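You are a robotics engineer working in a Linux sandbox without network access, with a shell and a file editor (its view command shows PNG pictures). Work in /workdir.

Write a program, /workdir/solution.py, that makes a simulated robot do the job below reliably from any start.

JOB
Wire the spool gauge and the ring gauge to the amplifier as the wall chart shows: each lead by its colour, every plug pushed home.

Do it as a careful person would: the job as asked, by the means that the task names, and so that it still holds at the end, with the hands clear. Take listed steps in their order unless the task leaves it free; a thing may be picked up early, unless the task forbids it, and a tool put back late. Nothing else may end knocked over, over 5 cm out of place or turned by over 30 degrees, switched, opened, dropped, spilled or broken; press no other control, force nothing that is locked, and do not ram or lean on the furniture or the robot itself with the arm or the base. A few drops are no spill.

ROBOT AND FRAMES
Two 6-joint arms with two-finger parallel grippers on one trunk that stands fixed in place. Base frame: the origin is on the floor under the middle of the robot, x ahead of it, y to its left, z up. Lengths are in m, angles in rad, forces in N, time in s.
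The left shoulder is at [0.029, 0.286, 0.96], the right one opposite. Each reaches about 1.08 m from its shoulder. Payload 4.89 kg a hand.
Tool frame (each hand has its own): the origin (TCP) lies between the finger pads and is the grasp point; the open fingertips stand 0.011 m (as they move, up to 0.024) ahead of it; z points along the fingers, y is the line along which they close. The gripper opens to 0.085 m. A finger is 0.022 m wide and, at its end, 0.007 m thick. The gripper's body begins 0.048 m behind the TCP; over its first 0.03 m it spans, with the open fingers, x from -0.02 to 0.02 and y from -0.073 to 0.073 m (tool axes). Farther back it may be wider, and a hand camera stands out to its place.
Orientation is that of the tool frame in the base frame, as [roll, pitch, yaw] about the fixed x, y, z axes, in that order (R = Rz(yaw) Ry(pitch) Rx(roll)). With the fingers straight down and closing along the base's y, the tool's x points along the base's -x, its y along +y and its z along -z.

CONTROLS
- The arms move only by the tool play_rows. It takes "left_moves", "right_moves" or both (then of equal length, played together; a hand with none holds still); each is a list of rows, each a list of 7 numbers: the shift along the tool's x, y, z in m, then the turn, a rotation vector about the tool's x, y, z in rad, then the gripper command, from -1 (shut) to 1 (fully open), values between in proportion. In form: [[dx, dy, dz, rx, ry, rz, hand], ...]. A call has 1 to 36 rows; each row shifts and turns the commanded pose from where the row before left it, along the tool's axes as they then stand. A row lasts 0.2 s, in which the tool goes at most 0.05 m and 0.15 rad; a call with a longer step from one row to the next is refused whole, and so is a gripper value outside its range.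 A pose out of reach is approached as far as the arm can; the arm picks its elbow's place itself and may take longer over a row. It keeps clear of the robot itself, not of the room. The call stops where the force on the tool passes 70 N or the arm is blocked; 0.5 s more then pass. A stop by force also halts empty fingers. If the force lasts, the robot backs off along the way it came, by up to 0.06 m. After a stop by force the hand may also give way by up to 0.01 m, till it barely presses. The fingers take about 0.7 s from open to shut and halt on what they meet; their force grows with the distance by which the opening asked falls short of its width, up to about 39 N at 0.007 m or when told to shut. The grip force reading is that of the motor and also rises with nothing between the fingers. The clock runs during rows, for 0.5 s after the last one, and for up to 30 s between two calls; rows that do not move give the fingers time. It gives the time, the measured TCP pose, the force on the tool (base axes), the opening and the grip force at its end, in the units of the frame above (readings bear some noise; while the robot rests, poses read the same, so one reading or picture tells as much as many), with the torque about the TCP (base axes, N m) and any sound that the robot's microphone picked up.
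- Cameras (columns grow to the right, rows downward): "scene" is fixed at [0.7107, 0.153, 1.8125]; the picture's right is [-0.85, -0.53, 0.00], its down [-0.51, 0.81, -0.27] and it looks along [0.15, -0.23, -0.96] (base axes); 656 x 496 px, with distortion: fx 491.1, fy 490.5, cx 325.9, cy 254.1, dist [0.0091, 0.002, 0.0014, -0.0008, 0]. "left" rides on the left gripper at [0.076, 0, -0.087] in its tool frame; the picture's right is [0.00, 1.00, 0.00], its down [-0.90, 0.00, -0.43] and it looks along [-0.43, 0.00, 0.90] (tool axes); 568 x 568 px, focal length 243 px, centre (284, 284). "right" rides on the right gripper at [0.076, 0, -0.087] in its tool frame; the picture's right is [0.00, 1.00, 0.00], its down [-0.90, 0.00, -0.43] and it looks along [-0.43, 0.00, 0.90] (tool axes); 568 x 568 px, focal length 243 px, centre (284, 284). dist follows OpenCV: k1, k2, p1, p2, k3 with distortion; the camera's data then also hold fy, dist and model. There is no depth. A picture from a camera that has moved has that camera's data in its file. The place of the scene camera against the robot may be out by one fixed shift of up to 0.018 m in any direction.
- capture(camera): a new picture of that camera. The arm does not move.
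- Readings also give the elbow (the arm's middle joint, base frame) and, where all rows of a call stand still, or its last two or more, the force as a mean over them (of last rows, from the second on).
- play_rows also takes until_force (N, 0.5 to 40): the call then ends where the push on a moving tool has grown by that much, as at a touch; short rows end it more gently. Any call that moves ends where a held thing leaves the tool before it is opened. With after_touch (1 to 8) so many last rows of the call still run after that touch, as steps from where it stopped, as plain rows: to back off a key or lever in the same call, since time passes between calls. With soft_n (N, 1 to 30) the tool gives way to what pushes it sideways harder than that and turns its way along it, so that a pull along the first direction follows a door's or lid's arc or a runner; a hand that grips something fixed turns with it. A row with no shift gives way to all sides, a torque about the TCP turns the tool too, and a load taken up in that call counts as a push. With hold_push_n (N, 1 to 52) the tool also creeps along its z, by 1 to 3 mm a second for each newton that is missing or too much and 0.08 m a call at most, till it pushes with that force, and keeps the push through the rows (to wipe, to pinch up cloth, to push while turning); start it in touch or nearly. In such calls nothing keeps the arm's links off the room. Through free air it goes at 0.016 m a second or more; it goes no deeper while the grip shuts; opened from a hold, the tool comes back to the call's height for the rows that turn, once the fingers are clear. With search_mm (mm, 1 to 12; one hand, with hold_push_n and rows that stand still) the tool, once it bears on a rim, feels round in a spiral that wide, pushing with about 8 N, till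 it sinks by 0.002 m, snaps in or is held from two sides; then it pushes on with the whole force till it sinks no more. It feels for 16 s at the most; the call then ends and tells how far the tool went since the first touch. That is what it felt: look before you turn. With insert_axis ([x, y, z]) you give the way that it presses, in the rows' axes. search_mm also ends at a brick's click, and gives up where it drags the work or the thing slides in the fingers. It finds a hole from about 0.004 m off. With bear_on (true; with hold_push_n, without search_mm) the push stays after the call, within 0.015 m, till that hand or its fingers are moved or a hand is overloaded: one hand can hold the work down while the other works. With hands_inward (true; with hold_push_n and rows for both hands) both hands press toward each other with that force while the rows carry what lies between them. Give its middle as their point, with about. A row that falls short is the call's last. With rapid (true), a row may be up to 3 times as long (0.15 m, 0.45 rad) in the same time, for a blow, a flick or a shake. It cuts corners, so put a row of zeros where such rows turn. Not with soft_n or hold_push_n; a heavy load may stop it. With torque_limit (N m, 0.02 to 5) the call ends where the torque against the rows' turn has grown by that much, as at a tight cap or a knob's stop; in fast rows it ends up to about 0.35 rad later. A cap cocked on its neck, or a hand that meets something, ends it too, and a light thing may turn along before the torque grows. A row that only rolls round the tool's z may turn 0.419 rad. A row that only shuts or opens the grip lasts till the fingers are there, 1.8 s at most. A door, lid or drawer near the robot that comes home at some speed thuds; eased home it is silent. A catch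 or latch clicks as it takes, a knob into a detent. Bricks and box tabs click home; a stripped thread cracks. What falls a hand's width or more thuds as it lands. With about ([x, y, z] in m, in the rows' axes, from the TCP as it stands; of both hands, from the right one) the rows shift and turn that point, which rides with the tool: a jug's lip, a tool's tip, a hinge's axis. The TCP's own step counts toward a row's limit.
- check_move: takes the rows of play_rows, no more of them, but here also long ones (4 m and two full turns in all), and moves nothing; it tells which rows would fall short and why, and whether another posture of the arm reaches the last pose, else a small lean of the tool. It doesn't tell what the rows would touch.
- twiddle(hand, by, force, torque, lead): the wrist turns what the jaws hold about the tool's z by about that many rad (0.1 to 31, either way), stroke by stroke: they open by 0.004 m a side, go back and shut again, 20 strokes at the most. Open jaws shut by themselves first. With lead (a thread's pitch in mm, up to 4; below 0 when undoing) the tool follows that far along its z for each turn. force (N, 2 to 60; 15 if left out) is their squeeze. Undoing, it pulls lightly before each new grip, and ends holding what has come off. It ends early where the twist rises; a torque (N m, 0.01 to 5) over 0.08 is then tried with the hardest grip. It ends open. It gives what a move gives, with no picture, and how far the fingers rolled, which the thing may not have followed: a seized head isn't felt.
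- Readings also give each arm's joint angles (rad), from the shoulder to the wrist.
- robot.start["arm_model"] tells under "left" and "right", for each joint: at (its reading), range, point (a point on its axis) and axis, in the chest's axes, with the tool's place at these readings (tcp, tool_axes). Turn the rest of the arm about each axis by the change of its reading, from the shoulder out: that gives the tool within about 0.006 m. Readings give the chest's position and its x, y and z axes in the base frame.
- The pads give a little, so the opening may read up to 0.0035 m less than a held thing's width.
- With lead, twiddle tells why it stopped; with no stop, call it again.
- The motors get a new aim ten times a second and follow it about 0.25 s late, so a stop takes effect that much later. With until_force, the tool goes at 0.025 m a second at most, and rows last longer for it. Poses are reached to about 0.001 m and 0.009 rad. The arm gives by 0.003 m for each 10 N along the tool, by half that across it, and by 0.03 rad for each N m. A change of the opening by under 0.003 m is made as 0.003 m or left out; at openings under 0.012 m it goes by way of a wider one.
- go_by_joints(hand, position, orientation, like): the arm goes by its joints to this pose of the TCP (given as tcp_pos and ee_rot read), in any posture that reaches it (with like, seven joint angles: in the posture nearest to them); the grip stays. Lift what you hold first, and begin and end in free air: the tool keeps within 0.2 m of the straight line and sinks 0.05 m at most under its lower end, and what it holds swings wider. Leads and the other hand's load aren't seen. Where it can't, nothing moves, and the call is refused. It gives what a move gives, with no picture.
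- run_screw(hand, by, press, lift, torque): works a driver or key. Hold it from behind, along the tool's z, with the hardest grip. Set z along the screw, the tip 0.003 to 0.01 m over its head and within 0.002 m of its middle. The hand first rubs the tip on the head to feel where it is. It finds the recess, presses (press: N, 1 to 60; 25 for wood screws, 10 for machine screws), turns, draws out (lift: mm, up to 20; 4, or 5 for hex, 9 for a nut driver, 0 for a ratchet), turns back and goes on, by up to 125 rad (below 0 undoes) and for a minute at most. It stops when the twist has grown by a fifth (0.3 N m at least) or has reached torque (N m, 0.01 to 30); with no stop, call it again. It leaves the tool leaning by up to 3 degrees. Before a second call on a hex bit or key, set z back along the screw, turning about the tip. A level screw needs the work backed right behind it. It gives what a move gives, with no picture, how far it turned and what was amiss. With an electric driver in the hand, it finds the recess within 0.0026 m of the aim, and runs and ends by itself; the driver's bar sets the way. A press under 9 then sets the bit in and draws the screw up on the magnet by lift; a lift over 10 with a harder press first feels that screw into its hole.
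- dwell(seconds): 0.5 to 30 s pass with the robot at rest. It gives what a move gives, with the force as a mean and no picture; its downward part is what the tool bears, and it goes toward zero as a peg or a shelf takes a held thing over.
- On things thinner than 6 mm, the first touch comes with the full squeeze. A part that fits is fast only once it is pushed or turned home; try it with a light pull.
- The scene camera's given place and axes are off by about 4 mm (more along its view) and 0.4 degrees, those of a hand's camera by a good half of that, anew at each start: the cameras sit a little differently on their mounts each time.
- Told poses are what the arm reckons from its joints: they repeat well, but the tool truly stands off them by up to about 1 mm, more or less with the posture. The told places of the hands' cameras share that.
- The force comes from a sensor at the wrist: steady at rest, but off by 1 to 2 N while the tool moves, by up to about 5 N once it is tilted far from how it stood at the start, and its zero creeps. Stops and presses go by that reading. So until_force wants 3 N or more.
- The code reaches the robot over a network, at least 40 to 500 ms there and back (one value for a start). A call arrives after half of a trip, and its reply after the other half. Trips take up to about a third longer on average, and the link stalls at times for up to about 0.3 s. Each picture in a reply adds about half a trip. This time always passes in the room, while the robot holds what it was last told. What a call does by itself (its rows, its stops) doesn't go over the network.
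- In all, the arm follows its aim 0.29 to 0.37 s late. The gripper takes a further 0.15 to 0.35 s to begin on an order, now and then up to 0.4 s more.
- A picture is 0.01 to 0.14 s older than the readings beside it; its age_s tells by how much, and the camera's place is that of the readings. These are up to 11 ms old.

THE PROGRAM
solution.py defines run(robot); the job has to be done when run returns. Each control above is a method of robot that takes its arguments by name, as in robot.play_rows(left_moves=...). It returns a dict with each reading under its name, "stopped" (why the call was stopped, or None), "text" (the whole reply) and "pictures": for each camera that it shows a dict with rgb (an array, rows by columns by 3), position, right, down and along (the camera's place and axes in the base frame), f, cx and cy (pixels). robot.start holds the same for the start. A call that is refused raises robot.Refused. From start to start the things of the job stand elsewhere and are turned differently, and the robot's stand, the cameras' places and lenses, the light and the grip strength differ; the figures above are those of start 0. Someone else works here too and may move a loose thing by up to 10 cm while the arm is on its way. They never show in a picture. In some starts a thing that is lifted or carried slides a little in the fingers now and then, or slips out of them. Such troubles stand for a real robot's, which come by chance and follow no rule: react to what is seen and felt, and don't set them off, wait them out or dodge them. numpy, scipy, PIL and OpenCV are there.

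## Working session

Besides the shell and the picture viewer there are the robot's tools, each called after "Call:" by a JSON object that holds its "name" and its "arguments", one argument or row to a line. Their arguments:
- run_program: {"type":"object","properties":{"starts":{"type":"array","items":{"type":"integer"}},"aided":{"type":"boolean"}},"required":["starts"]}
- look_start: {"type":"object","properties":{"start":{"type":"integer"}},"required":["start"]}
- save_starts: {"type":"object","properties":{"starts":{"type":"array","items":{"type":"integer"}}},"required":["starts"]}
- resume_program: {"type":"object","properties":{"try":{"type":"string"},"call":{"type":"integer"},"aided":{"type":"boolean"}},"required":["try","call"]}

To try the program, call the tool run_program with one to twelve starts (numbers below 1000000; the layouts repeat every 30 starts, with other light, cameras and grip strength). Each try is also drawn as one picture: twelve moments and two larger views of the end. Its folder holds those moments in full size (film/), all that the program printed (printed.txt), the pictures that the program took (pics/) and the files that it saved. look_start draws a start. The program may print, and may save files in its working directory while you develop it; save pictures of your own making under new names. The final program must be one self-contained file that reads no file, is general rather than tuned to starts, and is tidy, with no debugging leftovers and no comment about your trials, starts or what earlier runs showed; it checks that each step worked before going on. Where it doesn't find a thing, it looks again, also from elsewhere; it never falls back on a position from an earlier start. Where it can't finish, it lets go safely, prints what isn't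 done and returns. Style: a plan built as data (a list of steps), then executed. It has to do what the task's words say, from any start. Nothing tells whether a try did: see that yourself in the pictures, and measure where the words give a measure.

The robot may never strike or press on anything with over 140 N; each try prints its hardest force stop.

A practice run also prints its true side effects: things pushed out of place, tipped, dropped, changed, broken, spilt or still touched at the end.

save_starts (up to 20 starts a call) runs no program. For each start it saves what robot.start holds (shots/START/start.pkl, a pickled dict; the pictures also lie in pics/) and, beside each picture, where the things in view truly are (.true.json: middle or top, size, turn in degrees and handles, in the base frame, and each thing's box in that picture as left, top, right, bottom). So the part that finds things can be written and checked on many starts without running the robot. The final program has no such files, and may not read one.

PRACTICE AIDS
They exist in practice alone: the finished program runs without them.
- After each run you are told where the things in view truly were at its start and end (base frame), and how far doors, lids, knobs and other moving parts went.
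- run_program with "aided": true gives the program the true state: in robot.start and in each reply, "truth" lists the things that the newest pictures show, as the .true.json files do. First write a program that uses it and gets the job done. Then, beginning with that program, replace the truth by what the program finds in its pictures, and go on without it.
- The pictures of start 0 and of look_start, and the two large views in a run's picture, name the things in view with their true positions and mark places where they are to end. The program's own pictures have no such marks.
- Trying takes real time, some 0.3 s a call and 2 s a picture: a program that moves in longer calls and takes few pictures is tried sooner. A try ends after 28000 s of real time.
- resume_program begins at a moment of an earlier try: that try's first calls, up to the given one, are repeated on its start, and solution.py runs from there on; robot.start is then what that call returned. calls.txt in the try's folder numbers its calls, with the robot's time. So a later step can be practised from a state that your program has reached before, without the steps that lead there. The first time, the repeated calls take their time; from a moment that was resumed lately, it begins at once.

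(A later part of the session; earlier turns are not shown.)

Call:
{"name": "run_program", "arguments": {
  "starts": [97,94,95,102,103,91,92,99,104,107,108,112]
}}

```text
start 97: the program ran to its end; ended at 558 s after 337 calls; force stops 0; side effects: none; picture: runs/023_start97/film.png
truly, at the start (base frame, m): yellow lead middle [0.641, 0.336, 0.743]; yellow plug middle [0.731, 0.401, 0.746], turned 113.0 degrees; yellow plug middle [0.75, 0.357, 0.746], turned 113.0 degrees; red lead middle [0.56, 0.233, 0.743]; red plug middle [0.672, 0.224, 0.746], turned 73.0 degrees; red plug middle [0.657, 0.178, 0.746], turned 73.0 degrees; blue lead middle [0.648, 0.135, 0.743]; blue plug middle [0.749, 0.191, 0.746], turned 97.0 degrees; blue plug middle [0.754, 0.143, 0.746], turned 97.0 degrees; white lead middle [0.617, 0.031, 0.743]; white plug middle [0.72, 0.073, 0.746], turned 100.0 degrees; white plug middle [0.728, 0.026, 0.746], turned 100.0 degrees; green lead middle [0.575, -0.089, 0.743]; green plug middle [0.685, -0.072, 0.746], turned 86.0 degrees; green plug middle [0.682, -0.12, 0.746], turned 86.0 degrees; brass end stop middle [0.67, -0.225, 0.758], turned -90.0 degrees
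truly, at the end (base frame, m): yellow lead middle [0.69, 0.215, 0.759]; yellow plug middle [0.787, 0.325, 0.772], turned 90.0 degrees; yellow plug middle [0.787, 0.105, 0.772], turned 90.0 degrees; red lead middle [0.69, 0.257, 0.758]; red plug middle [0.787, 0.367, 0.772], turned 91.0 degrees; red plug middle [0.787, 0.147, 0.772], turned 90.0 degrees; blue lead middle [0.681, 0.223, 0.754]; blue plug middle [0.787, 0.283, 0.772], turned 90.0 degrees; blue plug middle [0.787, 0.189, 0.772], turned 90.0 degrees; white lead middle [0.685, -0.028, 0.758]; white plug middle [0.787, 0.063, 0.772], turned 90.0 degrees; white plug middle [0.787, -0.122, 0.772], turned 90.0 degrees; green lead middle [0.679, -0.027, 0.755]; green plug middle [0.787, 0.021, 0.772], turned 90.0 degrees; green plug middle [0.787, -0.078, 0.772], turned 90.0 degrees; test shaft middle [0.615, -0.405, 0.765], turned 180.0 degrees
All ten plugs are home.

start 94: the program ran to its end; ended at 675 s after 332 calls; force stops 0; side effects: none; picture: runs/023_start94/film.png
truly, at the start (base frame, m): yellow lead middle [0.661, 0.186, 0.744]; yellow plug middle [0.742, 0.262, 0.746], turned 119.0 degrees; yellow plug middle [0.768, 0.221, 0.747], turned 120.0 degrees; red lead middle [0.682, 0.159, 0.744]; red plug middle [0.799, 0.144, 0.746], turned 68.0 degrees; red plug middle [0.769, 0.096, 0.746], turned 72.0 degrees; blue lead middle [0.63, -0.026, 0.743]; blue plug middle [0.733, 0.019, 0.746], turned 101.0 degrees; blue plug middle [0.742, -0.028, 0.746], turned 101.0 degrees; white lead middle [0.633, -0.147, 0.743]; white plug middle [0.736, -0.105, 0.746], turned 100.0 degrees; white plug middle [0.745, -0.152, 0.746], turned 100.0 degrees; green lead middle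 [0.685, -0.267, 0.743]; green plug middle [0.771, -0.196, 0.746], turned 117.0 degrees; green plug middle [0.793, -0.239, 0.746], turned 117.0 degrees; brass end stop middle [0.72, -0.325, 0.758], turned -90.0 degrees
truly, at the end (base frame, m): yellow lead middle [0.742, 0.124, 0.759]; yellow plug middle [0.837, 0.225, 0.772], turned 90.0 degrees; yellow plug middle [0.837, 0.005, 0.772], turned 89.0 degrees; red lead middle [0.741, 0.152, 0.758]; red plug middle [0.837, 0.267, 0.772], turned 91.0 degrees; red plug middle [0.837, 0.047, 0.772], turned 89.0 degrees; blue lead middle [0.73, 0.134, 0.754]; blue plug middle [0.837, 0.183, 0.772], turned 90.0 degrees; blue plug middle [0.837, 0.089, 0.772], turned 90.0 degrees; white lead middle [0.735, -0.128, 0.759]; white plug middle [0.837, -0.037, 0.772], turned 90.0 degrees; white plug middle [0.837, -0.222, 0.772], turned 90.0 degrees; green lead middle [0.729, -0.127, 0.755]; green plug middle [0.837, -0.079, 0.772], turned 90.0 degrees; green plug middle [0.837, -0.178, 0.772], turned 90.0 degrees; vee block middle [0.68, -0.38, 0.758], turned -90.0 degrees
All ten plugs are home.

start 95: the program ran to its end; ended at 697 s after 337 calls; force stops 0; side effects: none; picture: runs/023_start95/film.png
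truly, at the start (base frame, m): yellow lead middle [0.644, 0.171, 0.744]; yellow plug middle [0.749, 0.208, 0.746], turned 98.0 degrees; yellow plug middle [0.755, 0.16, 0.746], turned 98.0 degrees; red lead middle [0.655, 0.097, 0.744]; red plug middle [0.763, 0.091, 0.746], turned 73.0 degrees; red plug middle [0.756, 0.044, 0.746], turned 73.0 degrees; blue lead middle [0.645, -0.054, 0.744]; blue plug middle [0.75, -0.017, 0.746], turned 99.0 degrees; blue plug middle [0.757, -0.063, 0.746], turned 94.0 degrees; white lead middle [0.643, -0.116, 0.744]; white plug middle [0.755, -0.12, 0.746], turned 75.0 degrees; white plug middle [0.743, -0.167, 0.746], turned 76.0 degrees; green lead middle [0.687, -0.307, 0.743]; green plug middle [0.789, -0.261, 0.746], turned 102.0 degrees; green plug middle [0.799, -0.308, 0.746], turned 102.0 degrees; brass end stop middle [0.72, -0.375, 0.758], turned -90.0 degrees
truly, at the end (base frame, m): yellow lead middle [0.76, 0.076, 0.769]; yellow plug middle [0.837, 0.175, 0.772], turned 90.0 degrees; yellow plug middle [0.837, -0.045, 0.772], turned 89.0 degrees; red lead middle [0.772, 0.081, 0.763]; red plug middle [0.837, 0.216, 0.772], turned 92.0 degrees; red plug middle [0.837, -0.003, 0.772], turned 90.0 degrees; blue lead middle [0.756, 0.033, 0.755]; blue plug middle [0.837, 0.133, 0.772], turned 91.0 degrees; blue plug middle [0.837, 0.039, 0.772], turned 91.0 degrees; white lead middle [0.759, -0.138, 0.76]; white plug middle [0.836, -0.087, 0.772], turned 89.0 degrees; white plug middle [0.837, -0.272, 0.772], turned 89.0 degrees; green lead middle [0.73, -0.176, 0.753]; green plug middle [0.837, -0.129, 0.772], turned 90.0 degrees; green plug middle [0.837, -0.228, 0.772], turned 90.0 degrees; vee block middle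 [0.68, -0.43, 0.758], turned -90.0 degrees
All ten plugs are home.

start 102: the program ran to its end; ended at 560 s after 336 calls; force stops 0; side effects: none; picture: runs/023_start102/film.png
truly, at the start (base frame, m): yellow lead middle [0.586, 0.208, 0.743]; yellow plug middle [0.691, 0.247, 0.746], turned 98.0 degrees; yellow plug middle [0.697, 0.2, 0.746], turned 98.0 degrees; red lead middle [0.619, 0.087, 0.744]; red plug middle [0.721, 0.137, 0.746], turned 104.0 degrees; red plug middle [0.729, 0.091, 0.747], turned 107.0 degrees; blue lead middle [0.662, 0.038, 0.744]; blue plug middle [0.777, 0.04, 0.746], turned 82.0 degrees; blue plug middle [0.762, -0.006, 0.746], turned 80.0 degrees; white lead middle [0.626, -0.029, 0.744]; white plug middle [0.73, -0.048, 0.746], turned 65.0 degrees; white plug middle [0.721, -0.096, 0.746], turned 67.0 degrees; green lead middle [0.676, -0.125, 0.743]; green plug middle [0.79, -0.119, 0.746], turned 76.0 degrees; green plug middle [0.778, -0.166, 0.746], turned 76.0 degrees; brass end stop middle [0.72, -0.325, 0.758], turned -90.0 degrees
truly, at the end (base frame, m): yellow lead middle [0.74, 0.115, 0.758]; yellow plug middle [0.837, 0.225, 0.772], turned 90.0 degrees; yellow plug middle [0.837, 0.005, 0.772], turned 90.0 degrees; red lead middle [0.741, 0.157, 0.756]; red plug middle [0.837, 0.267, 0.772], turned 90.0 degrees; red plug middle [0.837, 0.047, 0.772], turned 90.0 degrees; blue lead middle [0.755, 0.083, 0.759]; blue plug middle [0.837, 0.183, 0.772], turned 91.0 degrees; blue plug middle [0.837, 0.089, 0.772], turned 91.0 degrees; white lead middle [0.759, -0.089, 0.761]; white plug middle [0.837, -0.037, 0.772], turned 89.0 degrees; white plug middle [0.837, -0.222, 0.773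], turned 90.0 degrees; green lead middle [0.73, -0.133, 0.754]; green plug middle [0.837, -0.079, 0.772], turned 90.0 degrees; green plug middle [0.837, -0.178, 0.772], turned 90.0 degrees; vee block middle [0.68, -0.38, 0.758], turned -90.0 degrees
All ten plugs are home.

start 103: the program ran to its end; ended at 613 s after 344 calls; force stops 0; side effects: none; picture: runs/023_start103/film.png
truly, at the start (base frame, m): yellow lead middle [0.7, 0.361, 0.743]; yellow plug middle [0.804, 0.321, 0.746], turned 57.0 degrees; yellow plug middle [0.777, 0.281, 0.746], turned 57.0 degrees; red lead middle [0.678, 0.11, 0.744]; red plug middle [0.759, 0.188, 0.746], turned 121.0 degrees; red plug middle [0.783, 0.146, 0.746], turned 123.0 degrees; blue lead middle [0.635, 0.093, 0.744]; blue plug middle [0.745, 0.064, 0.747], turned 62.0 degrees; blue plug middle [0.721, 0.022, 0.746], turned 65.0 degrees; white lead middle [0.657, -0.087, 0.743]; white plug middle [0.754, -0.032, 0.746], turned 107.0 degrees; white plug middle [0.768, -0.078, 0.746], turned 107.0 degrees; green lead middle [0.638, -0.184, 0.743]; green plug middle [0.742, -0.143, 0.746], turned 99.0 degrees; green plug middle [0.749, -0.191, 0.746], turned 99.0 degrees; brass end stop middle [0.72, -0.275, 0.758], turned -90.0 degrees
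truly, at the end (base frame, m): yellow lead middle [0.74, 0.165, 0.761]; yellow plug middle [0.837, 0.275, 0.772], turned 90.0 degrees; yellow plug middle [0.837, 0.055, 0.772], turned 90.0 degrees; red lead middle [0.746, 0.215, 0.761]; red plug middle [0.837, 0.317, 0.772], turned 91.0 degrees; red plug middle [0.837, 0.097, 0.772], turned 89.0 degrees; blue lead middle [0.742, 0.165, 0.756]; blue plug middle [0.837, 0.233, 0.772], turned 91.0 degrees; blue plug middle [0.837, 0.139, 0.772], turned 90.0 degrees; white lead middle [0.735, -0.079, 0.758]; white plug middle [0.837, 0.013, 0.772], turned 90.0 degrees; white plug middle [0.837, -0.172, 0.772], turned 90.0 degrees; green lead middle [0.729, -0.077, 0.755]; green plug middle [0.837, -0.029, 0.772], turned 90.0 degrees; green plug middle [0.837, -0.128, 0.772], turned 90.0 degrees; vee block middle [0.68, -0.33, 0.758], turned -90.0 degrees
All ten plugs are home.

start 91: the program ran to its end; ended at 579 s after 334 calls; force stops 0; side effects: none; picture: runs/023_start91/film.png
truly, at the start (base frame, m): yellow lead middle [0.641, 0.269, 0.743]; yellow plug middle [0.752, 0.274, 0.746], turned 80.0 degrees; yellow plug middle [0.744, 0.227, 0.746], turned 80.0 degrees; red lead middle [0.698, 0.112, 0.743]; red plug middle [0.807, 0.137, 0.746], turned 90.0 degrees; red plug middle [0.807, 0.089, 0.746], turned 90.0 degrees; blue lead middle [0.619, 0.028, 0.743]; blue plug middle [0.728, 0.054, 0.746], turned 91.0 degrees; blue plug middle [0.729, 0.006, 0.746], turned 91.0 degrees; white lead middle [0.633, -0.096, 0.743]; white plug middle [0.742, -0.072, 0.746], turned 90.0 degrees; white plug middle [0.742, -0.12, 0.746], turned 90.0 degrees; green lead middle [0.606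, -0.208, 0.743]; green plug middle [0.716, -0.184, 0.746], turned 90.0 degrees; green plug middle [0.716, -0.232, 0.746], turned 90.0 degrees; brass end stop middle [0.72, -0.325, 0.758], turned -90.0 degrees
truly, at the end (base frame, m): yellow lead middle [0.74, 0.115, 0.759]; yellow plug middle [0.837, 0.225, 0.772], turned 90.0 degrees; yellow plug middle [0.837, 0.005, 0.772], turned 90.0 degrees; red lead middle [0.74, 0.156, 0.758]; red plug middle [0.837, 0.267, 0.772], turned 90.0 degrees; red plug middle [0.837, 0.047, 0.772], turned 90.0 degrees; blue lead middle [0.729, 0.135, 0.754]; blue plug middle [0.837, 0.183, 0.772], turned 90.0 degrees; blue plug middle [0.837, 0.089, 0.772], turned 90.0 degrees; white lead middle [0.735, -0.129, 0.758]; white plug middle [0.837, -0.037, 0.772], turned 90.0 degrees; white plug middle [0.837, -0.222, 0.772], turned 90.0 degrees; green lead middle [0.729, -0.127, 0.755]; green plug middle [0.837, -0.079, 0.772], turned 90.0 degrees; green plug middle [0.837, -0.178, 0.772], turned 90.0 degrees; vee block middle [0.68, -0.38, 0.758], turned -90.0 degrees
All ten plugs are home.

start 92: the program ran to its end; ended at 720 s after 334 calls; force stops 0; side effects: none; picture: runs/023_start92/film.png
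truly, at the start (base frame, m): yellow lead middle [0.623, 0.207, 0.743]; yellow plug middle [0.732, 0.23, 0.746], turned 90.0 degrees; yellow plug middle [0.732, 0.182, 0.746], turned 90.0 degrees; red lead middle [0.628, 0.104, 0.743]; red plug middle [0.739, 0.118, 0.746], turned 85.0 degrees; red plug middle [0.735, 0.07, 0.746], turned 85.0 degrees; blue lead middle [0.658, -0.003, 0.743]; blue plug middle [0.764, 0.034, 0.746], turned 97.0 degrees; blue plug middle [0.77, -0.013, 0.746], turned 97.0 degrees; white lead middle [0.662, -0.119, 0.743]; white plug middle [0.761, -0.076, 0.746], turned 95.0 degrees; white plug middle [0.777, -0.123, 0.746], turned 101.0 degrees; green lead middle [0.629, -0.157, 0.744]; green plug middle [0.736, -0.191, 0.746], turned 60.0 degrees; green plug middle [0.712, -0.232, 0.746], turned 61.0 degrees; brass end stop middle [0.72, -0.325, 0.758], turned -90.0 degrees
truly, at the end (base frame, m): yellow lead middle [0.74, 0.115, 0.759]; yellow plug middle [0.837, 0.225, 0.772], turned 90.0 degrees; yellow plug middle [0.837, 0.005, 0.772], turned 90.0 degrees; red lead middle [0.74, 0.156, 0.758]; red plug middle [0.837, 0.267, 0.772], turned 90.0 degrees; red plug middle [0.837, 0.047, 0.772], turned 90.0 degrees; blue lead middle [0.729, 0.135, 0.754]; blue plug middle [0.837, 0.183, 0.772], turned 90.0 degrees; blue plug middle [0.837, 0.089, 0.772], turned 90.0 degrees; white lead middle [0.735, -0.129, 0.758]; white plug middle [0.837, -0.037, 0.772], turned 90.0 degrees; white plug middle [0.837, -0.222, 0.772], turned 90.0 degrees; green lead middle [0.729, -0.127, 0.755]; green plug middle [0.837, -0.079, 0.772], turned 90.0 degrees; green plug middle [0.837, -0.178, 0.772], turned 90.0 degrees; vee block middle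 [0.68, -0.38, 0.758], turned -90.0 degrees
All ten plugs are home.

start 99: the program ran to its end; ended at 670 s after 338 calls; force stops 0; side effects: none; picture: runs/023_start99/film.png
truly, at the start (base frame, m): yellow lead middle [0.658, 0.291, 0.743]; yellow plug middle [0.769, 0.305, 0.746], turned 85.0 degrees; yellow plug middle [0.765, 0.257, 0.746], turned 85.0 degrees; red lead middle [0.611, 0.122, 0.743]; red plug middle [0.705, 0.181, 0.746], turned 110.0 degrees; red plug middle [0.722, 0.136, 0.746], turned 107.0 degrees; blue lead middle [0.622, 0.056, 0.744]; blue plug middle [0.734, 0.065, 0.746], turned 83.0 degrees; blue plug middle [0.727, 0.018, 0.746], turned 80.0 degrees; white lead middle [0.672, -0.041, 0.743]; white plug middle [0.784, -0.036, 0.746], turned 80.0 degrees; white plug middle [0.775, -0.083, 0.746], turned 80.0 degrees; green lead middle [0.695, -0.132, 0.743]; green plug middle [0.806, -0.126, 0.746], turned 81.0 degrees; green plug middle [0.799, -0.173, 0.746], turned 81.0 degrees; vee block middle [0.68, -0.33, 0.758], turned -90.0 degrees
truly, at the end (base frame, m): yellow lead middle [0.74, 0.165, 0.759]; yellow plug middle [0.837, 0.275, 0.772], turned 90.0 degrees; yellow plug middle [0.837, 0.055, 0.772], turned 89.0 degrees; red lead middle [0.74, 0.207, 0.759]; red plug middle [0.837, 0.317, 0.772], turned 90.0 degrees; red plug middle [0.837, 0.097, 0.772], turned 90.0 degrees; blue lead middle [0.729, 0.185, 0.754]; blue plug middle [0.837, 0.233, 0.772], turned 90.0 degrees; blue plug middle [0.837, 0.139, 0.772], turned 90.0 degrees; white lead middle [0.735, -0.079, 0.759]; white plug middle [0.837, 0.013, 0.772], turned 90.0 degrees; white plug middle [0.837, -0.172, 0.772],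 turned 90.0 degrees; green lead middle [0.729, -0.077, 0.755]; green plug middle [0.837, -0.029, 0.772], turned 90.0 degrees; green plug middle [0.837, -0.128, 0.772], turned 90.0 degrees; vee block middle [0.68, -0.33, 0.758], turned -90.0 degrees
All ten plugs are home.

start 104: the program ran to its end; ended at 603 s after 338 calls; force stops 0; side effects: none; picture: runs/023_start104/film.png
truly, at the start (base frame, m): yellow lead middle [0.64, 0.299, 0.743]; yellow plug middle [0.743, 0.341, 0.746], turned 100.0 degrees; yellow plug middle [0.752, 0.294, 0.746], turned 100.0 degrees; red lead middle [0.639, 0.187, 0.743]; red plug middle [0.743, 0.228, 0.746], turned 99.0 degrees; red plug middle [0.75, 0.181, 0.746], turned 99.0 degrees; blue lead middle [0.696, 0.086, 0.743]; blue plug middle [0.803, 0.117, 0.746], turned 94.0 degrees; blue plug middle [0.807, 0.069, 0.746], turned 94.0 degrees; white lead middle [0.605, -0.017, 0.743]; white plug middle [0.715, 0.006, 0.746], turned 90.0 degrees; white plug middle [0.714, -0.042, 0.746], turned 90.0 degrees; green lead middle [0.689, -0.136, 0.743]; green plug middle [0.795, -0.173, 0.746], turned 58.0 degrees; green plug middle [0.77, -0.214, 0.746], turned 58.0 degrees; brass end stop middle [0.72, -0.275, 0.758], turned -90.0 degrees
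truly, at the end (base frame, m): yellow lead middle [0.74, 0.165, 0.758]; yellow plug middle [0.837, 0.275, 0.771], turned 90.0 degrees; yellow plug middle [0.837, 0.055, 0.772], turned 90.0 degrees; red lead middle [0.74, 0.207, 0.758]; red plug middle [0.837, 0.317, 0.772], turned 90.0 degrees; red plug middle [0.837, 0.097, 0.772], turned 90.0 degrees; blue lead middle [0.729, 0.186, 0.754]; blue plug middle [0.837, 0.233, 0.772], turned 90.0 degrees; blue plug middle [0.837, 0.139, 0.772], turned 90.0 degrees; white lead middle [0.735, -0.078, 0.758]; white plug middle [0.837, 0.013, 0.772], turned 90.0 degrees; white plug middle [0.837, -0.172, 0.772], turned 90.0 degrees; green lead middle [0.729, -0.077, 0.755]; green plug middle [0.837, -0.029, 0.772], turned 90.0 degrees; green plug middle [0.837, -0.128, 0.772], turned 90.0 degrees; vee block middle [0.68, -0.33, 0.758], turned -90.0 degrees
All ten plugs are home.

start 107: the program ran to its end; ended at 572 s after 337 calls; force stops 0; side effects: none; picture: runs/023_start107/film.png
truly, at the start (base frame, m): yellow lead middle [0.69, 0.356, 0.743]; yellow plug middle [0.799, 0.334, 0.746], turned 66.0 degrees; yellow plug middle [0.78, 0.29, 0.746], turned 66.0 degrees; red lead middle [0.75, 0.246, 0.743]; red plug middle [0.854, 0.294, 0.746], turned 90.0 degrees; red plug middle [0.854, 0.246, 0.746], turned 90.0 degrees; blue lead middle [0.708, 0.077, 0.744]; blue plug middle [0.815, 0.125, 0.746], turned 105.0 degrees; blue plug middle [0.813, 0.082, 0.747], turned 106.0 degrees; white lead middle [0.723, 0.047, 0.743]; white plug middle [0.833, 0.037, 0.746], turned 72.0 degrees; white plug middle [0.819, -0.009, 0.746], turned 72.0 degrees; green lead middle [0.725, -0.059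, 0.743]; green plug middle [0.835, -0.076, 0.746], turned 69.0 degrees; green plug middle [0.818, -0.121, 0.746], turned 69.0 degrees; vee block middle [0.73, -0.28, 0.758], turned -90.0 degrees
truly, at the end (base frame, m): yellow lead middle [0.79, 0.215, 0.76]; yellow plug middle [0.887, 0.325, 0.772], turned 90.0 degrees; yellow plug middle [0.887, 0.105, 0.772], turned 89.0 degrees; red lead middle [0.792, 0.249, 0.759]; red plug middle [0.887, 0.367, 0.772], turned 90.0 degrees; red plug middle [0.887, 0.147, 0.772], turned 90.0 degrees; blue lead middle [0.779, 0.237, 0.754]; blue plug middle [0.887, 0.283, 0.772], turned 90.0 degrees; blue plug middle [0.887, 0.189, 0.772], turned 90.0 degrees; white lead middle [0.785, -0.029, 0.759]; white plug middle [0.887, 0.063, 0.772], turned 90.0 degrees; white plug middle [0.887, -0.122, 0.772], turned 90.0 degrees; green lead middle [0.779, -0.027, 0.755]; green plug middle [0.887, 0.021, 0.772], turned 90.0 degrees; green plug middle [0.887, -0.078, 0.772], turned 90.0 degrees; test shaft middle [0.715, -0.405, 0.765], turned 180.0 degrees
All ten plugs are home.

start 108: the program ran to its end; ended at 604 s after 337 calls; force stops 0; side effects: none; picture: runs/023_start108/film.png
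truly, at the start (base frame, m): yellow lead middle [0.651, 0.242, 0.743]; yellow plug middle [0.757, 0.207, 0.746], turned 59.0 degrees; yellow plug middle [0.733, 0.166, 0.746], turned 59.0 degrees; red lead middle [0.664, 0.079, 0.743]; red plug middle [0.778, 0.088, 0.746], turned 84.0 degrees; red plug middle [0.767, 0.048, 0.746], turned 84.0 degrees; blue lead middle [0.634, 0.027, 0.744]; blue plug middle [0.743, -0.003, 0.746], turned 62.0 degrees; blue plug middle [0.72, -0.045, 0.746], turned 62.0 degrees; white lead middle [0.628, -0.106, 0.743]; white plug middle [0.74, -0.11, 0.746], turned 76.0 degrees; white plug middle [0.728, -0.157, 0.746], turned 76.0 degrees; green lead middle [0.684, -0.204, 0.743]; green plug middle [0.795, -0.214, 0.746], turned 72.0 degrees; green plug middle [0.781, -0.26, 0.746], turned 72.0 degrees; brass end stop middle [0.72, -0.375, 0.758], turned -90.0 degrees
truly, at the end (base frame, m): yellow lead middle [0.74, 0.065, 0.759]; yellow plug middle [0.837, 0.175, 0.772], turned 90.0 degrees; yellow plug middle [0.837, -0.045, 0.772], turned 90.0 degrees; red lead middle [0.74, 0.106, 0.758]; red plug middle [0.837, 0.217, 0.772], turned 90.0 degrees; red plug middle [0.837, -0.003, 0.772], turned 90.0 degrees; blue lead middle [0.729, 0.085, 0.754]; blue plug middle [0.837, 0.133, 0.772], turned 90.0 degrees; blue plug middle [0.837, 0.039, 0.772], turned 90.0 degrees; white lead middle [0.735, -0.179, 0.758]; white plug middle [0.837, -0.087, 0.772], turned 90.0 degrees; white plug middle [0.837, -0.272, 0.772], turned 90.0 degrees; green lead middle [0.729, -0.177, 0.755]; green plug middle [0.837, -0.129, 0.772], turned 90.0 degrees; green plug middle [0.837, -0.228, 0.772], turned 90.0 degrees; vee block middle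 [0.68, -0.43, 0.758], turned -90.0 degrees
All ten plugs are home.

start 112: the program ran to its end; ended at 673 s after 338 calls; force stops 0; side effects: none; picture: runs/023_start112/film.png
truly, at the start (base frame, m): yellow lead middle [0.626, 0.18, 0.743]; yellow plug middle [0.737, 0.19, 0.746], turned 83.0 degrees; yellow plug middle [0.731, 0.142, 0.746], turned 83.0 degrees; red lead middle [0.566, -0.004, 0.743]; red plug middle [0.675, 0.019, 0.746], turned 89.0 degrees; red plug middle [0.675, -0.029, 0.746], turned 89.0 degrees; blue lead middle [0.599, -0.112, 0.743]; blue plug middle [0.707, -0.082, 0.746], turned 93.0 degrees; blue plug middle [0.709, -0.13, 0.746], turned 93.0 degrees; white lead middle [0.651, -0.214, 0.743]; white plug middle [0.753, -0.167, 0.746], turned 102.0 degrees; white plug middle [0.763, -0.214, 0.746], turned 102.0 degrees; green lead middle [0.597, -0.377, 0.743]; green plug middle [0.676, -0.298, 0.746], turned 123.0 degrees; green plug middle [0.702, -0.339, 0.746], turned 123.0 degrees; brass end stop middle [0.67, -0.425, 0.758], turned -90.0 degrees
truly, at the end (base frame, m): yellow lead middle [0.69, 0.015, 0.759]; yellow plug middle [0.787, 0.125, 0.772], turned 90.0 degrees; yellow plug middle [0.787, -0.095, 0.772], turned 89.0 degrees; red lead middle [0.69, 0.056, 0.758]; red plug middle [0.787, 0.167, 0.772], turned 91.0 degrees; red plug middle [0.787, -0.053, 0.772], turned 90.0 degrees; blue lead middle [0.679, 0.035, 0.754]; blue plug middle [0.787, 0.083, 0.772], turned 90.0 degrees; blue plug middle [0.787, -0.011, 0.772], turned 90.0 degrees; white lead middle [0.685, -0.229, 0.758]; white plug middle [0.787, -0.137, 0.772], turned 90.0 degrees; white plug middle [0.787,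 -0.322, 0.772], turned 90.0 degrees; green lead middle [0.679, -0.227, 0.755]; green plug middle [0.787, -0.179, 0.772], turned 90.0 degrees; green plug middle [0.787, -0.278, 0.772], turned 90.0 degrees; brass end stop middle [0.67, -0.425, 0.758], turned -90.0 degrees
All ten plugs are home.
```

```bash
cd /workdir && ls && cat build.sh && wc -l m1_see.py m2_arm.py m3_job.py dev.py && cat m1_see.py
```

```text
build.sh
cam.py
dev.py
edit.py
explib.py
lib.py
m1_see.py
m2_arm.py
m3_job.py
mk_resume.py
mont.py
mosaic.py
p_aided.py
p_base.py
p_see.py
pics
rep.sh
runs
seq.py
shots
show.py
solution.py
start0
stats.py
t_crop.py
t_diff.py
t_hand.py
t_ins.py
t_reach.py
t_see.py
t_util.py
tmp
tri.py
x_drop.py
x_weak.py
cat m1_see.py m2_arm.py m3_job.py > lib.py; cat lib.py dev.py > solution.py; python -c "import solution"
  304 m1_see.py
   97 m2_arm.py
  419 m3_job.py
   44 dev.py
  864 total
"""Wires the spool gauge and the ring gauge to the amplifier as the wall chart shows.

Once the sockets are found, places are given in the bench frame: its origin lies on the table under
socket 3, x points into the units' faces and y to the left. A place on the table is a complex number x + iy.
"""
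from collections import namedtuple

import cv2
import numpy as np
from scipy import ndimage
from scipy.optimize import least_squares
from scipy.spatial.transform import Rotation

AHEAD, LEFT, UP = np.eye(3)
SOCKETS = {"A": 0.262, "B": 0.220, "C": 0.178, "1": 0.084, "2": 0.042, "3": 0.0,
           "4": -0.042, "5": -0.084, "D": -0.183, "E": -0.227}
SOCKET_HEIGHT, RING_RADIUS, HOLE_RADIUS = 0.032, 0.0087, 0.0032
PLUG_WIDTH, PLUG_TO_PIN_TIP, HOME_DEPTH = 0.012, 0.023, 0.0138
SHADES = {"red": (1.67, 0.52, 0.48), "yellow": (2.0, 1.48, 0.45),
          "green": (0.45, 1.25, 0.72), "blue": (0.39, 0.85, 1.42)}

Plug = namedtuple("Plug", "place yaw score")


def point(place, height=0.0):
    return np.array([np.real(place), np.imag(place), height])


def socket_point(name):
    return point(1j * SOCKETS[name], SOCKET_HEIGHT)


def ramp(value, low, high):
    return np.clip((value - low) / (high - low), 0, 1)


def grid(origin, rows, row_axis, columns, column_axis):
    return origin + rows[:, None, None] * row_axis + columns[None, :, None] * column_axis


# ---------------------------------------------------------------- pictures and sockets

class View:
    """A hand camera's picture in units of the mat's colour, its place corrected by the error of the camera's mount."""

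    def __init__(self, picture, position, axes, mount, mat_colour):
        self.rgb = np.ascontiguousarray(picture["rgb"][..., :3] / mat_colour, dtype=np.float32)
        self.focal = picture["f"]
        self.centre = np.array([picture["cx"], picture["cy"]]) - 0.5
        self.told_position, self.told_axes = position, axes
        self.set_mount(mount)

    def set_mount(self, mount):
        self.position = self.told_position + mount[:3] @ self.told_axes
        self.axes = Rotation.from_rotvec(mount[3:]).as_matrix() @ self.told_axes

    def project(self, points):
        local = (points - self.position) @ self.axes.T
        return local[..., :2] / np.maximum(local[..., 2:], 1e-3) * self.focal + self.centre

    def sees(self, points):
        return np.all(abs(self.project(points) - self.centre) < self.centre - 1, axis=-1)

    def sample(self, points):
        pixels = self.project(points).astype(np.float32)
        return cv2.remap(self.rgb, pixels, None, cv2.INTER_LINEAR, borderMode=cv2.BORDER_REPLICATE)


def ring_scores(view, centre, half_width, half_height, cell):
    """How much each point of an upright face looks like a socket's ring, with the points' heights and sideways places."""
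    def span(half):
        return np.arange(-round(half / cell), round(half / cell) + 1) * cell

    rim = round(0.011 / cell) * cell
    radius = np.hypot(*np.meshgrid(span(rim), span(rim)))
    ring = np.clip(0.5 + np.minimum(RING_RADIUS - radius, radius - HOLE_RADIUS) / max(cell, 0.001), 0, 1)
    heights, places = span(half_height), span(half_width)
    face = view.sample(grid(centre, span(heights[-1] + rim), UP, span(places[-1] + rim), LEFT)).mean(-1)
    return np.nan_to_num(cv2.matchTemplate(face, ring.astype(np.float32), cv2.TM_CCOEFF_NORMED)), heights, places


def find_socket_row(view):
    """The best match of the whole row of sockets: its score and the place of socket 3, in the base frame."""
    cell, best = 0.0015, (0, None)
    for depth in np.arange(0.72, 1.0, 0.004):
        centre = np.array([depth, 0, 0.775])
        scores, heights, places = ring_scores(view, centre, 0.55, 0.04, cell)
        scores = cv2.dilate(np.clip(scores, 0, 1) ** 2, np.ones((2, 2)))
        total = np.mean([ndimage.shift(scores, (0, -round(y / cell)), order=0) for y in SOCKETS.values()], 0)
        row, column = np.unravel_index(total.argmax(), total.shape)
        if total.max() > best[0]:
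            best = (total.max(), centre + heights[row] * UP + places[column] * LEFT)
    return best


def find_ring(view, guess):
    """The pixel of the ring near a guessed point, or None."""
    def peak(before, top, after):
        return cell * (before - after) / min(2 * (before - 2 * top + after), -1e-9)

    cell = 0.0004
    scores, heights, places = ring_scores(view, guess, 0.012, 0.012, cell)
    row, column = np.unravel_index(scores.argmax(), scores.shape)
    if scores.max() < 0.85 or not (0 < row < len(heights) - 1 and 0 < column < len(places) - 1):
        return None
    height = heights[row] + peak(*scores[row - 1:row + 2, column])
    place = places[column] + peak(*scores[row, column - 1:column + 2])
    return view.project(guess + height * UP + place * LEFT)


def fit_bench(views):
    """Fits the bench frame's shift and turn and the camera's mount to the rings in several views."""
    sightings = [(view, socket_point(name), find_ring(view, socket_point(name))) for view in views for name in SOCKETS]
    sightings = [sighting for sighting in sightings if sighting[2] is not None]
    if len(sightings) < 10:
        return None

    def misfit(guess):
        for view in views:
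            view.set_mount(guess[4:])
        turn = Rotation.from_euler("z", guess[3])
        misses = [(view.project(guess[:3] + turn.apply(ring)) - pixel) / 0.3 for view, ring, pixel in sightings]
        return np.concatenate(misses + [guess[4:7] / 0.003, guess[7:] / 0.005])

    fit = least_squares(misfit, np.zeros(10), x_scale=1e-3, loss="soft_l1").x
    return fit[:3], fit[3], fit[4:]


# ---------------------------------------------------------------- leads and plugs

def chroma(rgb):
    """How far and which way colours lie from grey, much the same in light and shade."""
    grey = np.mean(rgb, -1, keepdims=True)
    return (rgb - grey) / (grey + 0.15)


def colour_shares(rgb, ground):
    """How much each pixel has of each lead's colour. The pixels and the brightness round them count the mat as 1."""
    tone = chroma(rgb)
    strength = np.linalg.norm(tone, axis=-1) + 1e-6
    shares = {"white": ramp(rgb.mean(-1) / ground, 1.12, 1.6) * ramp(strength, 0.35, 0.25)}
    for colour, shade in SHADES.items():
        pure = chroma(np.array(shade))
        along = tone @ pure / np.linalg.norm(pure)
        shares[colour] = ramp(along / np.linalg.norm(pure), 0.3, 0.75) * ramp(along / strength, 0.84, 0.92)
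    return shares


def patch(along, across, step=0.0015):
    """Points on a rectangle, given by its ranges along and across a plug."""
    along, across = (np.linspace(low, high, round((high - low) / step) + 1) for low, high in (along, across))
    return (along[:, None] + 1j * across).ravel()


def both_sides(points):
    return np.concatenate([points, points.conj()])


BODY = patch((-0.012, 0.014), (-0.0052, 0.0052))
FLANKS = both_sides(patch((-0.011, 0.013), (0.007, 0.010)))
NOSE = patch((0.016, 0.019), (-0.005, 0.005))
BOOT = patch((-0.0195, -0.0155), (-0.001, 0.001))
TAIL = patch((-0.029, -0.024), (-0.0007, 0.0007))
CABLE = patch((-0.010, 0.010), (-0.0007, 0.0007))
CABLE_ROOM = patch((-0.018, 0.012), (-0.015, 0.015))
FINGER_ROOM = both_sides(patch((-0.014, 0.010), (0.008, 0.020)))
RESTING_ROOM = patch((-0.030, 0.026), (-0.024, 0.024), 0.002)


class Scan:
    """A square of the table as seen from straight above, sorted into the leads' colours."""
    CELL = 0.001

    def __init__(self, view, centre, half_size):
        span = np.arange(-half_size, half_size, self.CELL)
        points = grid(point(centre, PLUG_WIDTH / 2), span, AHEAD, span, LEFT)
        self.places = points[..., 0] + 1j * points[..., 1]
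        self.nadir, self.height = complex(*view.position[:2]), view.position[2] - PLUG_WIDTH / 2
        rgb, seen = view.sample(points), view.sees(points)
        ground = np.maximum(cv2.medianBlur((rgb.mean(-1) * 80).clip(0, 255).astype(np.uint8), 35) / 80, 0.1)
        self.shares = {colour: share * seen for colour, share in colour_shares(rgb, ground).items()}
        self.dark = ramp(rgb.mean(-1) / ground, 0.9, 0.6) * seen
        self.clutter = np.max(list(self.shares.values()), 0)

    def mean(self, image, places, yaws, points, outline=False):
        """The image's mean over points laid out round each place. An outline grows as the plug is seen aslant."""
        turns = np.exp(1j * np.reshape(yaws, (-1, 1)))
        places = np.reshape(places, (-1, 1))
        if outline:
            slant = (places - self.nadir) / self.height / turns
            points = points.real * (1 + 0.33 * abs(slant.real)) + 1j * points.imag * (1 + 0.75 * abs(slant.imag))
        cells = (places + turns * points - self.places[0, 0]) / self.CELL
        return ndimage.map_coordinates(image, [cells.real, cells.imag], order=1, mode="nearest").mean(1)

    def plug_scores(self, colour, places, yaws):
        own = self.shares[colour]
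        covered = 0.6 * (self.clutter - own)
        body = self.mean(own + covered, places, yaws, BODY, outline=True)
        flanks, nose = (self.mean(own, places, yaws, part, outline=True) for part in (FLANKS, NOSE))
        boot = self.mean(np.clip(self.dark + covered - own, 0, 1), places, yaws, BOOT)
        tail = self.mean(own + covered, places, yaws, TAIL)
        return body * (1 - 0.7 * flanks) * (1 - 0.3 * nose) * (0.5 + 0.5 * boot) * (0.6 + 0.4 * tail)

    def plugs(self, colour):
        """The plugs of this colour that lie on the table, the surest first."""
        filled = ndimage.uniform_filter(self.shares[colour], 9) * (self.places.real < -0.015)
        order = np.argsort(-filled[::2, ::2], axis=None)[:1200]
        places = self.places[::2, ::2].flat[order[filled[::2, ::2].flat[order] > 0.55]]
        places, yaws = (part.ravel() for part in np.meshgrid(places, np.radians(np.arange(-180, 180, 12))))
        scores = np.append(self.plug_scores(colour, places, yaws), 0)
        shifts, turns = np.meshgrid(patch((-0.003, 0.003), (-0.003, 0.003)), np.linspace(-0.15, 0.15, 7))
        found = []
        while scores.max() > 0.4:
            place, yaw = places[scores.argmax()], yaws[scores.argmax()]
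            scores[scores.argmax()] = 0
            for size in (1, 0.4):
                near = self.plug_scores(colour, place + size * shifts, yaw + size * turns)
                place, yaw = place + size * shifts.flat[near.argmax()], yaw + size * turns.flat[near.argmax()]
            if near.max() > 0.53:
                found.append(Plug(place, yaw, near.max()))
            offsets = (places - place) * np.exp(-1j * yaw)
            scores[:-1][(abs(offsets.real) < 0.022) & (abs(offsets.imag) < 0.010)] = 0
        return found

    def is_covered(self, colour, plug):
        return self.mean(self.clutter - self.shares[colour], plug.place, plug.yaw, BODY)[0] > 0.12

    def crowding(self, plug):
        """The share of the fingers' room beside a plug that other things take up."""
        return self.mean(self.clutter, plug.place, plug.yaw, FINGER_ROOM)[0]

    def free_place(self, wish, reach, plug):
        """The clearest place near the wished one for this plug to lie."""
        places = wish + patch((-reach, reach), (-reach, reach), 0.005)
        places = places[(places.real < -0.05) & (places.real > -0.2) & (places.imag > -0.24)]
        others = self.clutter * (abs(self.places - plug.place) > 0.025)
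        taken = self.mean(others, places, np.zeros(len(places)), RESTING_ROOM)
        return places[np.argmin(taken + 0.5 * abs(places - wish))]

    def way_along(self, colour, start):
        """How far each point lies from start along the cable; bare table counts as much longer."""
        cost = np.where(self.shares[colour] > 0.4, 1, np.where(self.clutter + self.dark > 0.5, 2, 12)) * self.CELL
        way = np.where(abs(self.places - start) < 0.008, 0.0, 9.0)
        for _ in range(400):
            way = np.minimum(way, cv2.erode(way, np.ones((3, 3))) + cost)
        return cv2.erode(way, np.ones((7, 7)))

    def cable_grips(self, colour, end, from_far_end):
        """Where to grip the cable near a plug at end, or near its other plug: place, yaw toward that plug and length to it."""
        own = self.shares[colour] > 0.6
        way = self.way_along(colour, end)
        own &= way < 0.45
        if not own.any():
            return []
        if from_far_end:
            way = way[own].max() - way
        chosen = own & (way > 0.025) & (way < 0.2) & (self.places.real > -0.27) & (self.places.real < -0.02)
        places, lengths = self.places[chosen][::3], way[chosen][::3]
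        turns = np.radians(np.arange(-90, 90, 10))
        straight = np.array([self.mean(self.shares[colour], places, np.full(len(places), turn), CABLE) for turn in turns])
        yaws = turns[straight.argmax(0)]
        ahead, behind = (self.mean(way, places, yaws, np.array([step])) for step in (0.01, -0.01))
        yaws = np.angle(np.exp(1j * yaws) * np.where(ahead < behind, 1, -1))
        cost = lengths + 2 * self.mean(self.clutter, places, yaws, CABLE_ROOM) + 0.3 * (1 - straight.max(0))
        return [(places[i], yaws[i], lengths[i]) for i in np.argsort(cost)]


def plug_end(view, colour, centre, rotation, corner, across):
    """The ray, in a plug's axes, past the edge near this corner where the plug's colour ends, and the edge's sharpness."""
    eye = rotation.inv().apply(view.position - centre)[[0, 2]]
    expected = eye[0] + (corner[0] - eye[0]) * eye[1] / (eye[1] - corner[1])
    along = expected + np.arange(-0.010, 0.008, 0.0002)
    rgb = view.sample(grid(centre, along, rotation.apply(AHEAD), np.array(across), rotation.apply(LEFT))).mean(1)
    pure = np.full(3, 0.6) if colour == "white" else SHADES[colour] - np.mean(SHADES[colour])
    falls = -10 * ndimage.gaussian_filter1d(rgb @ pure / (pure @ SHADES.get(colour, [1.9] * 3)), 4, order=1, mode="nearest")
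    return eye, np.array([along[falls.argmax()], 0]), falls.max()


BOOT_END, BODY_FRONT = np.array([-0.0221, 0.002]), np.array([0.013, 0.0055])
ON_CABLE, BESIDE_PIN = (-0.0008, 0, 0.0008), (-0.004, -0.003, 0.003, 0.004)


def held_plug_error(view, colour, centre, rotation):
    """How much higher and more nose-up a held plug sits than expected, or None if it is not seen."""
    ends = [plug_end(view, colour, centre, rotation, *feature) for feature in ((BOOT_END, ON_CABLE), (BODY_FRONT, BESIDE_PIN))]
    if min(sharpness for _, _, sharpness in ends) < 0.1:
        return None

    def misfit(error):
        corners = [complex(*corner) * np.exp(1j * error[1]) + 1j * error[0] for corner in (BOOT_END, BODY_FRONT)]
        return [np.angle((corner - complex(*eye)) / complex(*(edge - eye))) for corner, (eye, edge, _) in zip(corners, ends)]

    return least_squares(misfit, np.zeros(2), x_scale=[0.001, 0.05]).x


def socket_gap(view, colour, socket):
    """How far the plug in a socket stands out from home, or None if no plug of this colour is in it."""
    home = socket_point(socket) - HOME_DEPTH * AHEAD
    eye, edge, sharpness = plug_end(view, colour, home, Rotation.identity(), BODY_FRONT, BESIDE_PIN)
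    body = view.sample(grid(home, np.arange(-0.010, 0.004, 0.001), AHEAD, np.array(BESIDE_PIN), LEFT))
    if sharpness < 0.1 or colour_shares(body, 0.8)[colour].mean() < 0.5:
        return None
    return BODY_FRONT[0] - eye[0] - (edge[0] - eye[0]) * (1 - BODY_FRONT[1] / eye[1])
```

```bash
cd /workdir && cat m2_arm.py
```

```text
# ---------------------------------------------------------------- the arms

TILT = np.radians(15)
OPEN, AJAR, NARROW = 0.085, 0.024, 0.018
COMFORTABLE_STRETCH = 0.90


def hand_rotation(yaw=0.0, tilt=TILT):
    """Fingers down, closing across the direction yaw, their tips leaning that way by tilt."""
    return Rotation.from_euler("ZY", [yaw, np.pi - tilt])


def clears_units(position, rotation):
    """Whether the fingers, the gripper's body and the camera keep off the units with the tool at this pose."""
    corners = [(x * half_x + middle, y * half_y, z) for x in (-1, 1) for y in (-1, 1) for middle, half_x, half_y, z in
               ((0, 0.011, 0.02, 0.024), (0, 0.012, 0.046, -0.035), (0, 0.02, 0.066, -0.06), (0.076, 0.03, 0.03, -0.07))]
    x, y, z = (position + rotation.apply(corners)).T
    return not np.any((x > np.where(z < 0.075, -0.004, 0.012)) & (y < 0.32))


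class Arm:
    """One arm, moved by absolute poses in its own estimate of the bench frame."""

    def __init__(self, robot, side):
        self.robot, self.side, self.sign = robot, side, 1 if side == "left" else -1
        self.reading = robot.start
        self.origin, self.turn = np.zeros(3), Rotation.identity()
        self.mount, self.mat_colour = np.zeros(6), np.ones(3)
        self.grip = 1.0
        self.aim, self.aim_rotation = self.position, self.rotation

    @property
    def position(self):
        return self.turn.inv().apply(self.reading[self.side + "_tcp_pos"] - self.origin)

    @property
    def rotation(self):
        return self.turn.inv() * Rotation.from_euler("xyz", self.reading[self.side + "_ee_rot"])

    @property
    def opening(self):
        return self.reading[self.side + "_opening"]

    def shift_frame(self, origin, yaw=0.0):
        turn = Rotation.from_euler("z", yaw)
        self.origin, self.turn = self.origin + self.turn.apply(origin), self.turn * turn
        self.aim, self.aim_rotation = turn.inv().apply(self.aim - origin), turn.inv() * self.aim_rotation

    def stretch(self, position, rotation):
        """The distance from the shoulder to the wrist with the tool at this pose."""
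        wrist = self.origin + self.turn.apply(position - rotation.apply([0, 0, 0.242]))
        return np.linalg.norm(wrist - [0.06, 0.42 * self.sign, 0.96])

    def play(self, rows, **options):
        self.reading = self.robot.play_rows(**{self.side + "_moves": np.array(rows).tolist()}, **options)
        return not self.reading["stopped"]

    def move(self, position, rotation=None, opening=None, step=0.04, rest=0, loaded=False, **options):
        """Moves straight to a pose and tells whether it got there. Under a load, the tool may lag behind its aim."""
        rotation = self.aim_rotation if rotation is None else rotation
        if opening is not None:
            self.grip = 2 * opening / OPEN - 1
        shift, turn = position - self.aim, (self.aim_rotation.inv() * rotation).as_rotvec()
        count = int(np.clip(np.ceil(max(np.linalg.norm(shift) / step, np.linalg.norm(turn) / 0.12)), 1, 36 - rest))
        stages = [self.aim_rotation * Rotation.from_rotvec(turn * row / count) for row in range(count)]
        rows = [[*stage.inv().apply(shift / count), *turn / count, self.grip] for stage in stages]
        arrived = self.play(rows + [[0] * 6 + [self.grip]] * rest, **options)
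        part = 1 if arrived else np.clip((self.position - self.aim) @ shift / max(shift @ shift, 1e-12), 0, 1)
        self.aim, self.aim_rotation = self.aim + part * shift, self.aim_rotation * Rotation.from_rotvec(part * turn)
        if not loaded:
            self.trust_reading(0.3 if np.linalg.norm(self.position - self.aim) < 0.003 else 1)
        return arrived

    def trust_reading(self, weight=1):
        """Keeps the reckoned aim from drifting away from the measured pose."""
        error = (self.aim_rotation.inv() * self.rotation).as_rotvec()
        self.aim = self.aim + weight * (self.position - self.aim)
        self.aim_rotation = self.aim_rotation * Rotation.from_rotvec(weight * error)

    def set_opening(self, opening):
        self.grip = 2 * opening / OPEN - 1
        self.play([[0] * 6 + [self.grip]])

    def rise(self, height):
        if self.aim[2] < height:
            self.move(np.append(self.aim[:2], height))

    def stand_by(self):
        self.move(self.turn.inv().apply([0.58, 0.34 * self.sign, 1.02] - self.origin), hand_rotation(tilt=0))

    def look(self):
        picture = self.robot.capture(camera=self.side)["pictures"][self.side]
        position = self.turn.inv().apply(picture["position"] - self.origin)
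        axes = self.turn.inv().apply([picture[axis] for axis in ("right", "down", "along")])
        return View(picture, position, axes, self.mount, self.mat_colour)
```

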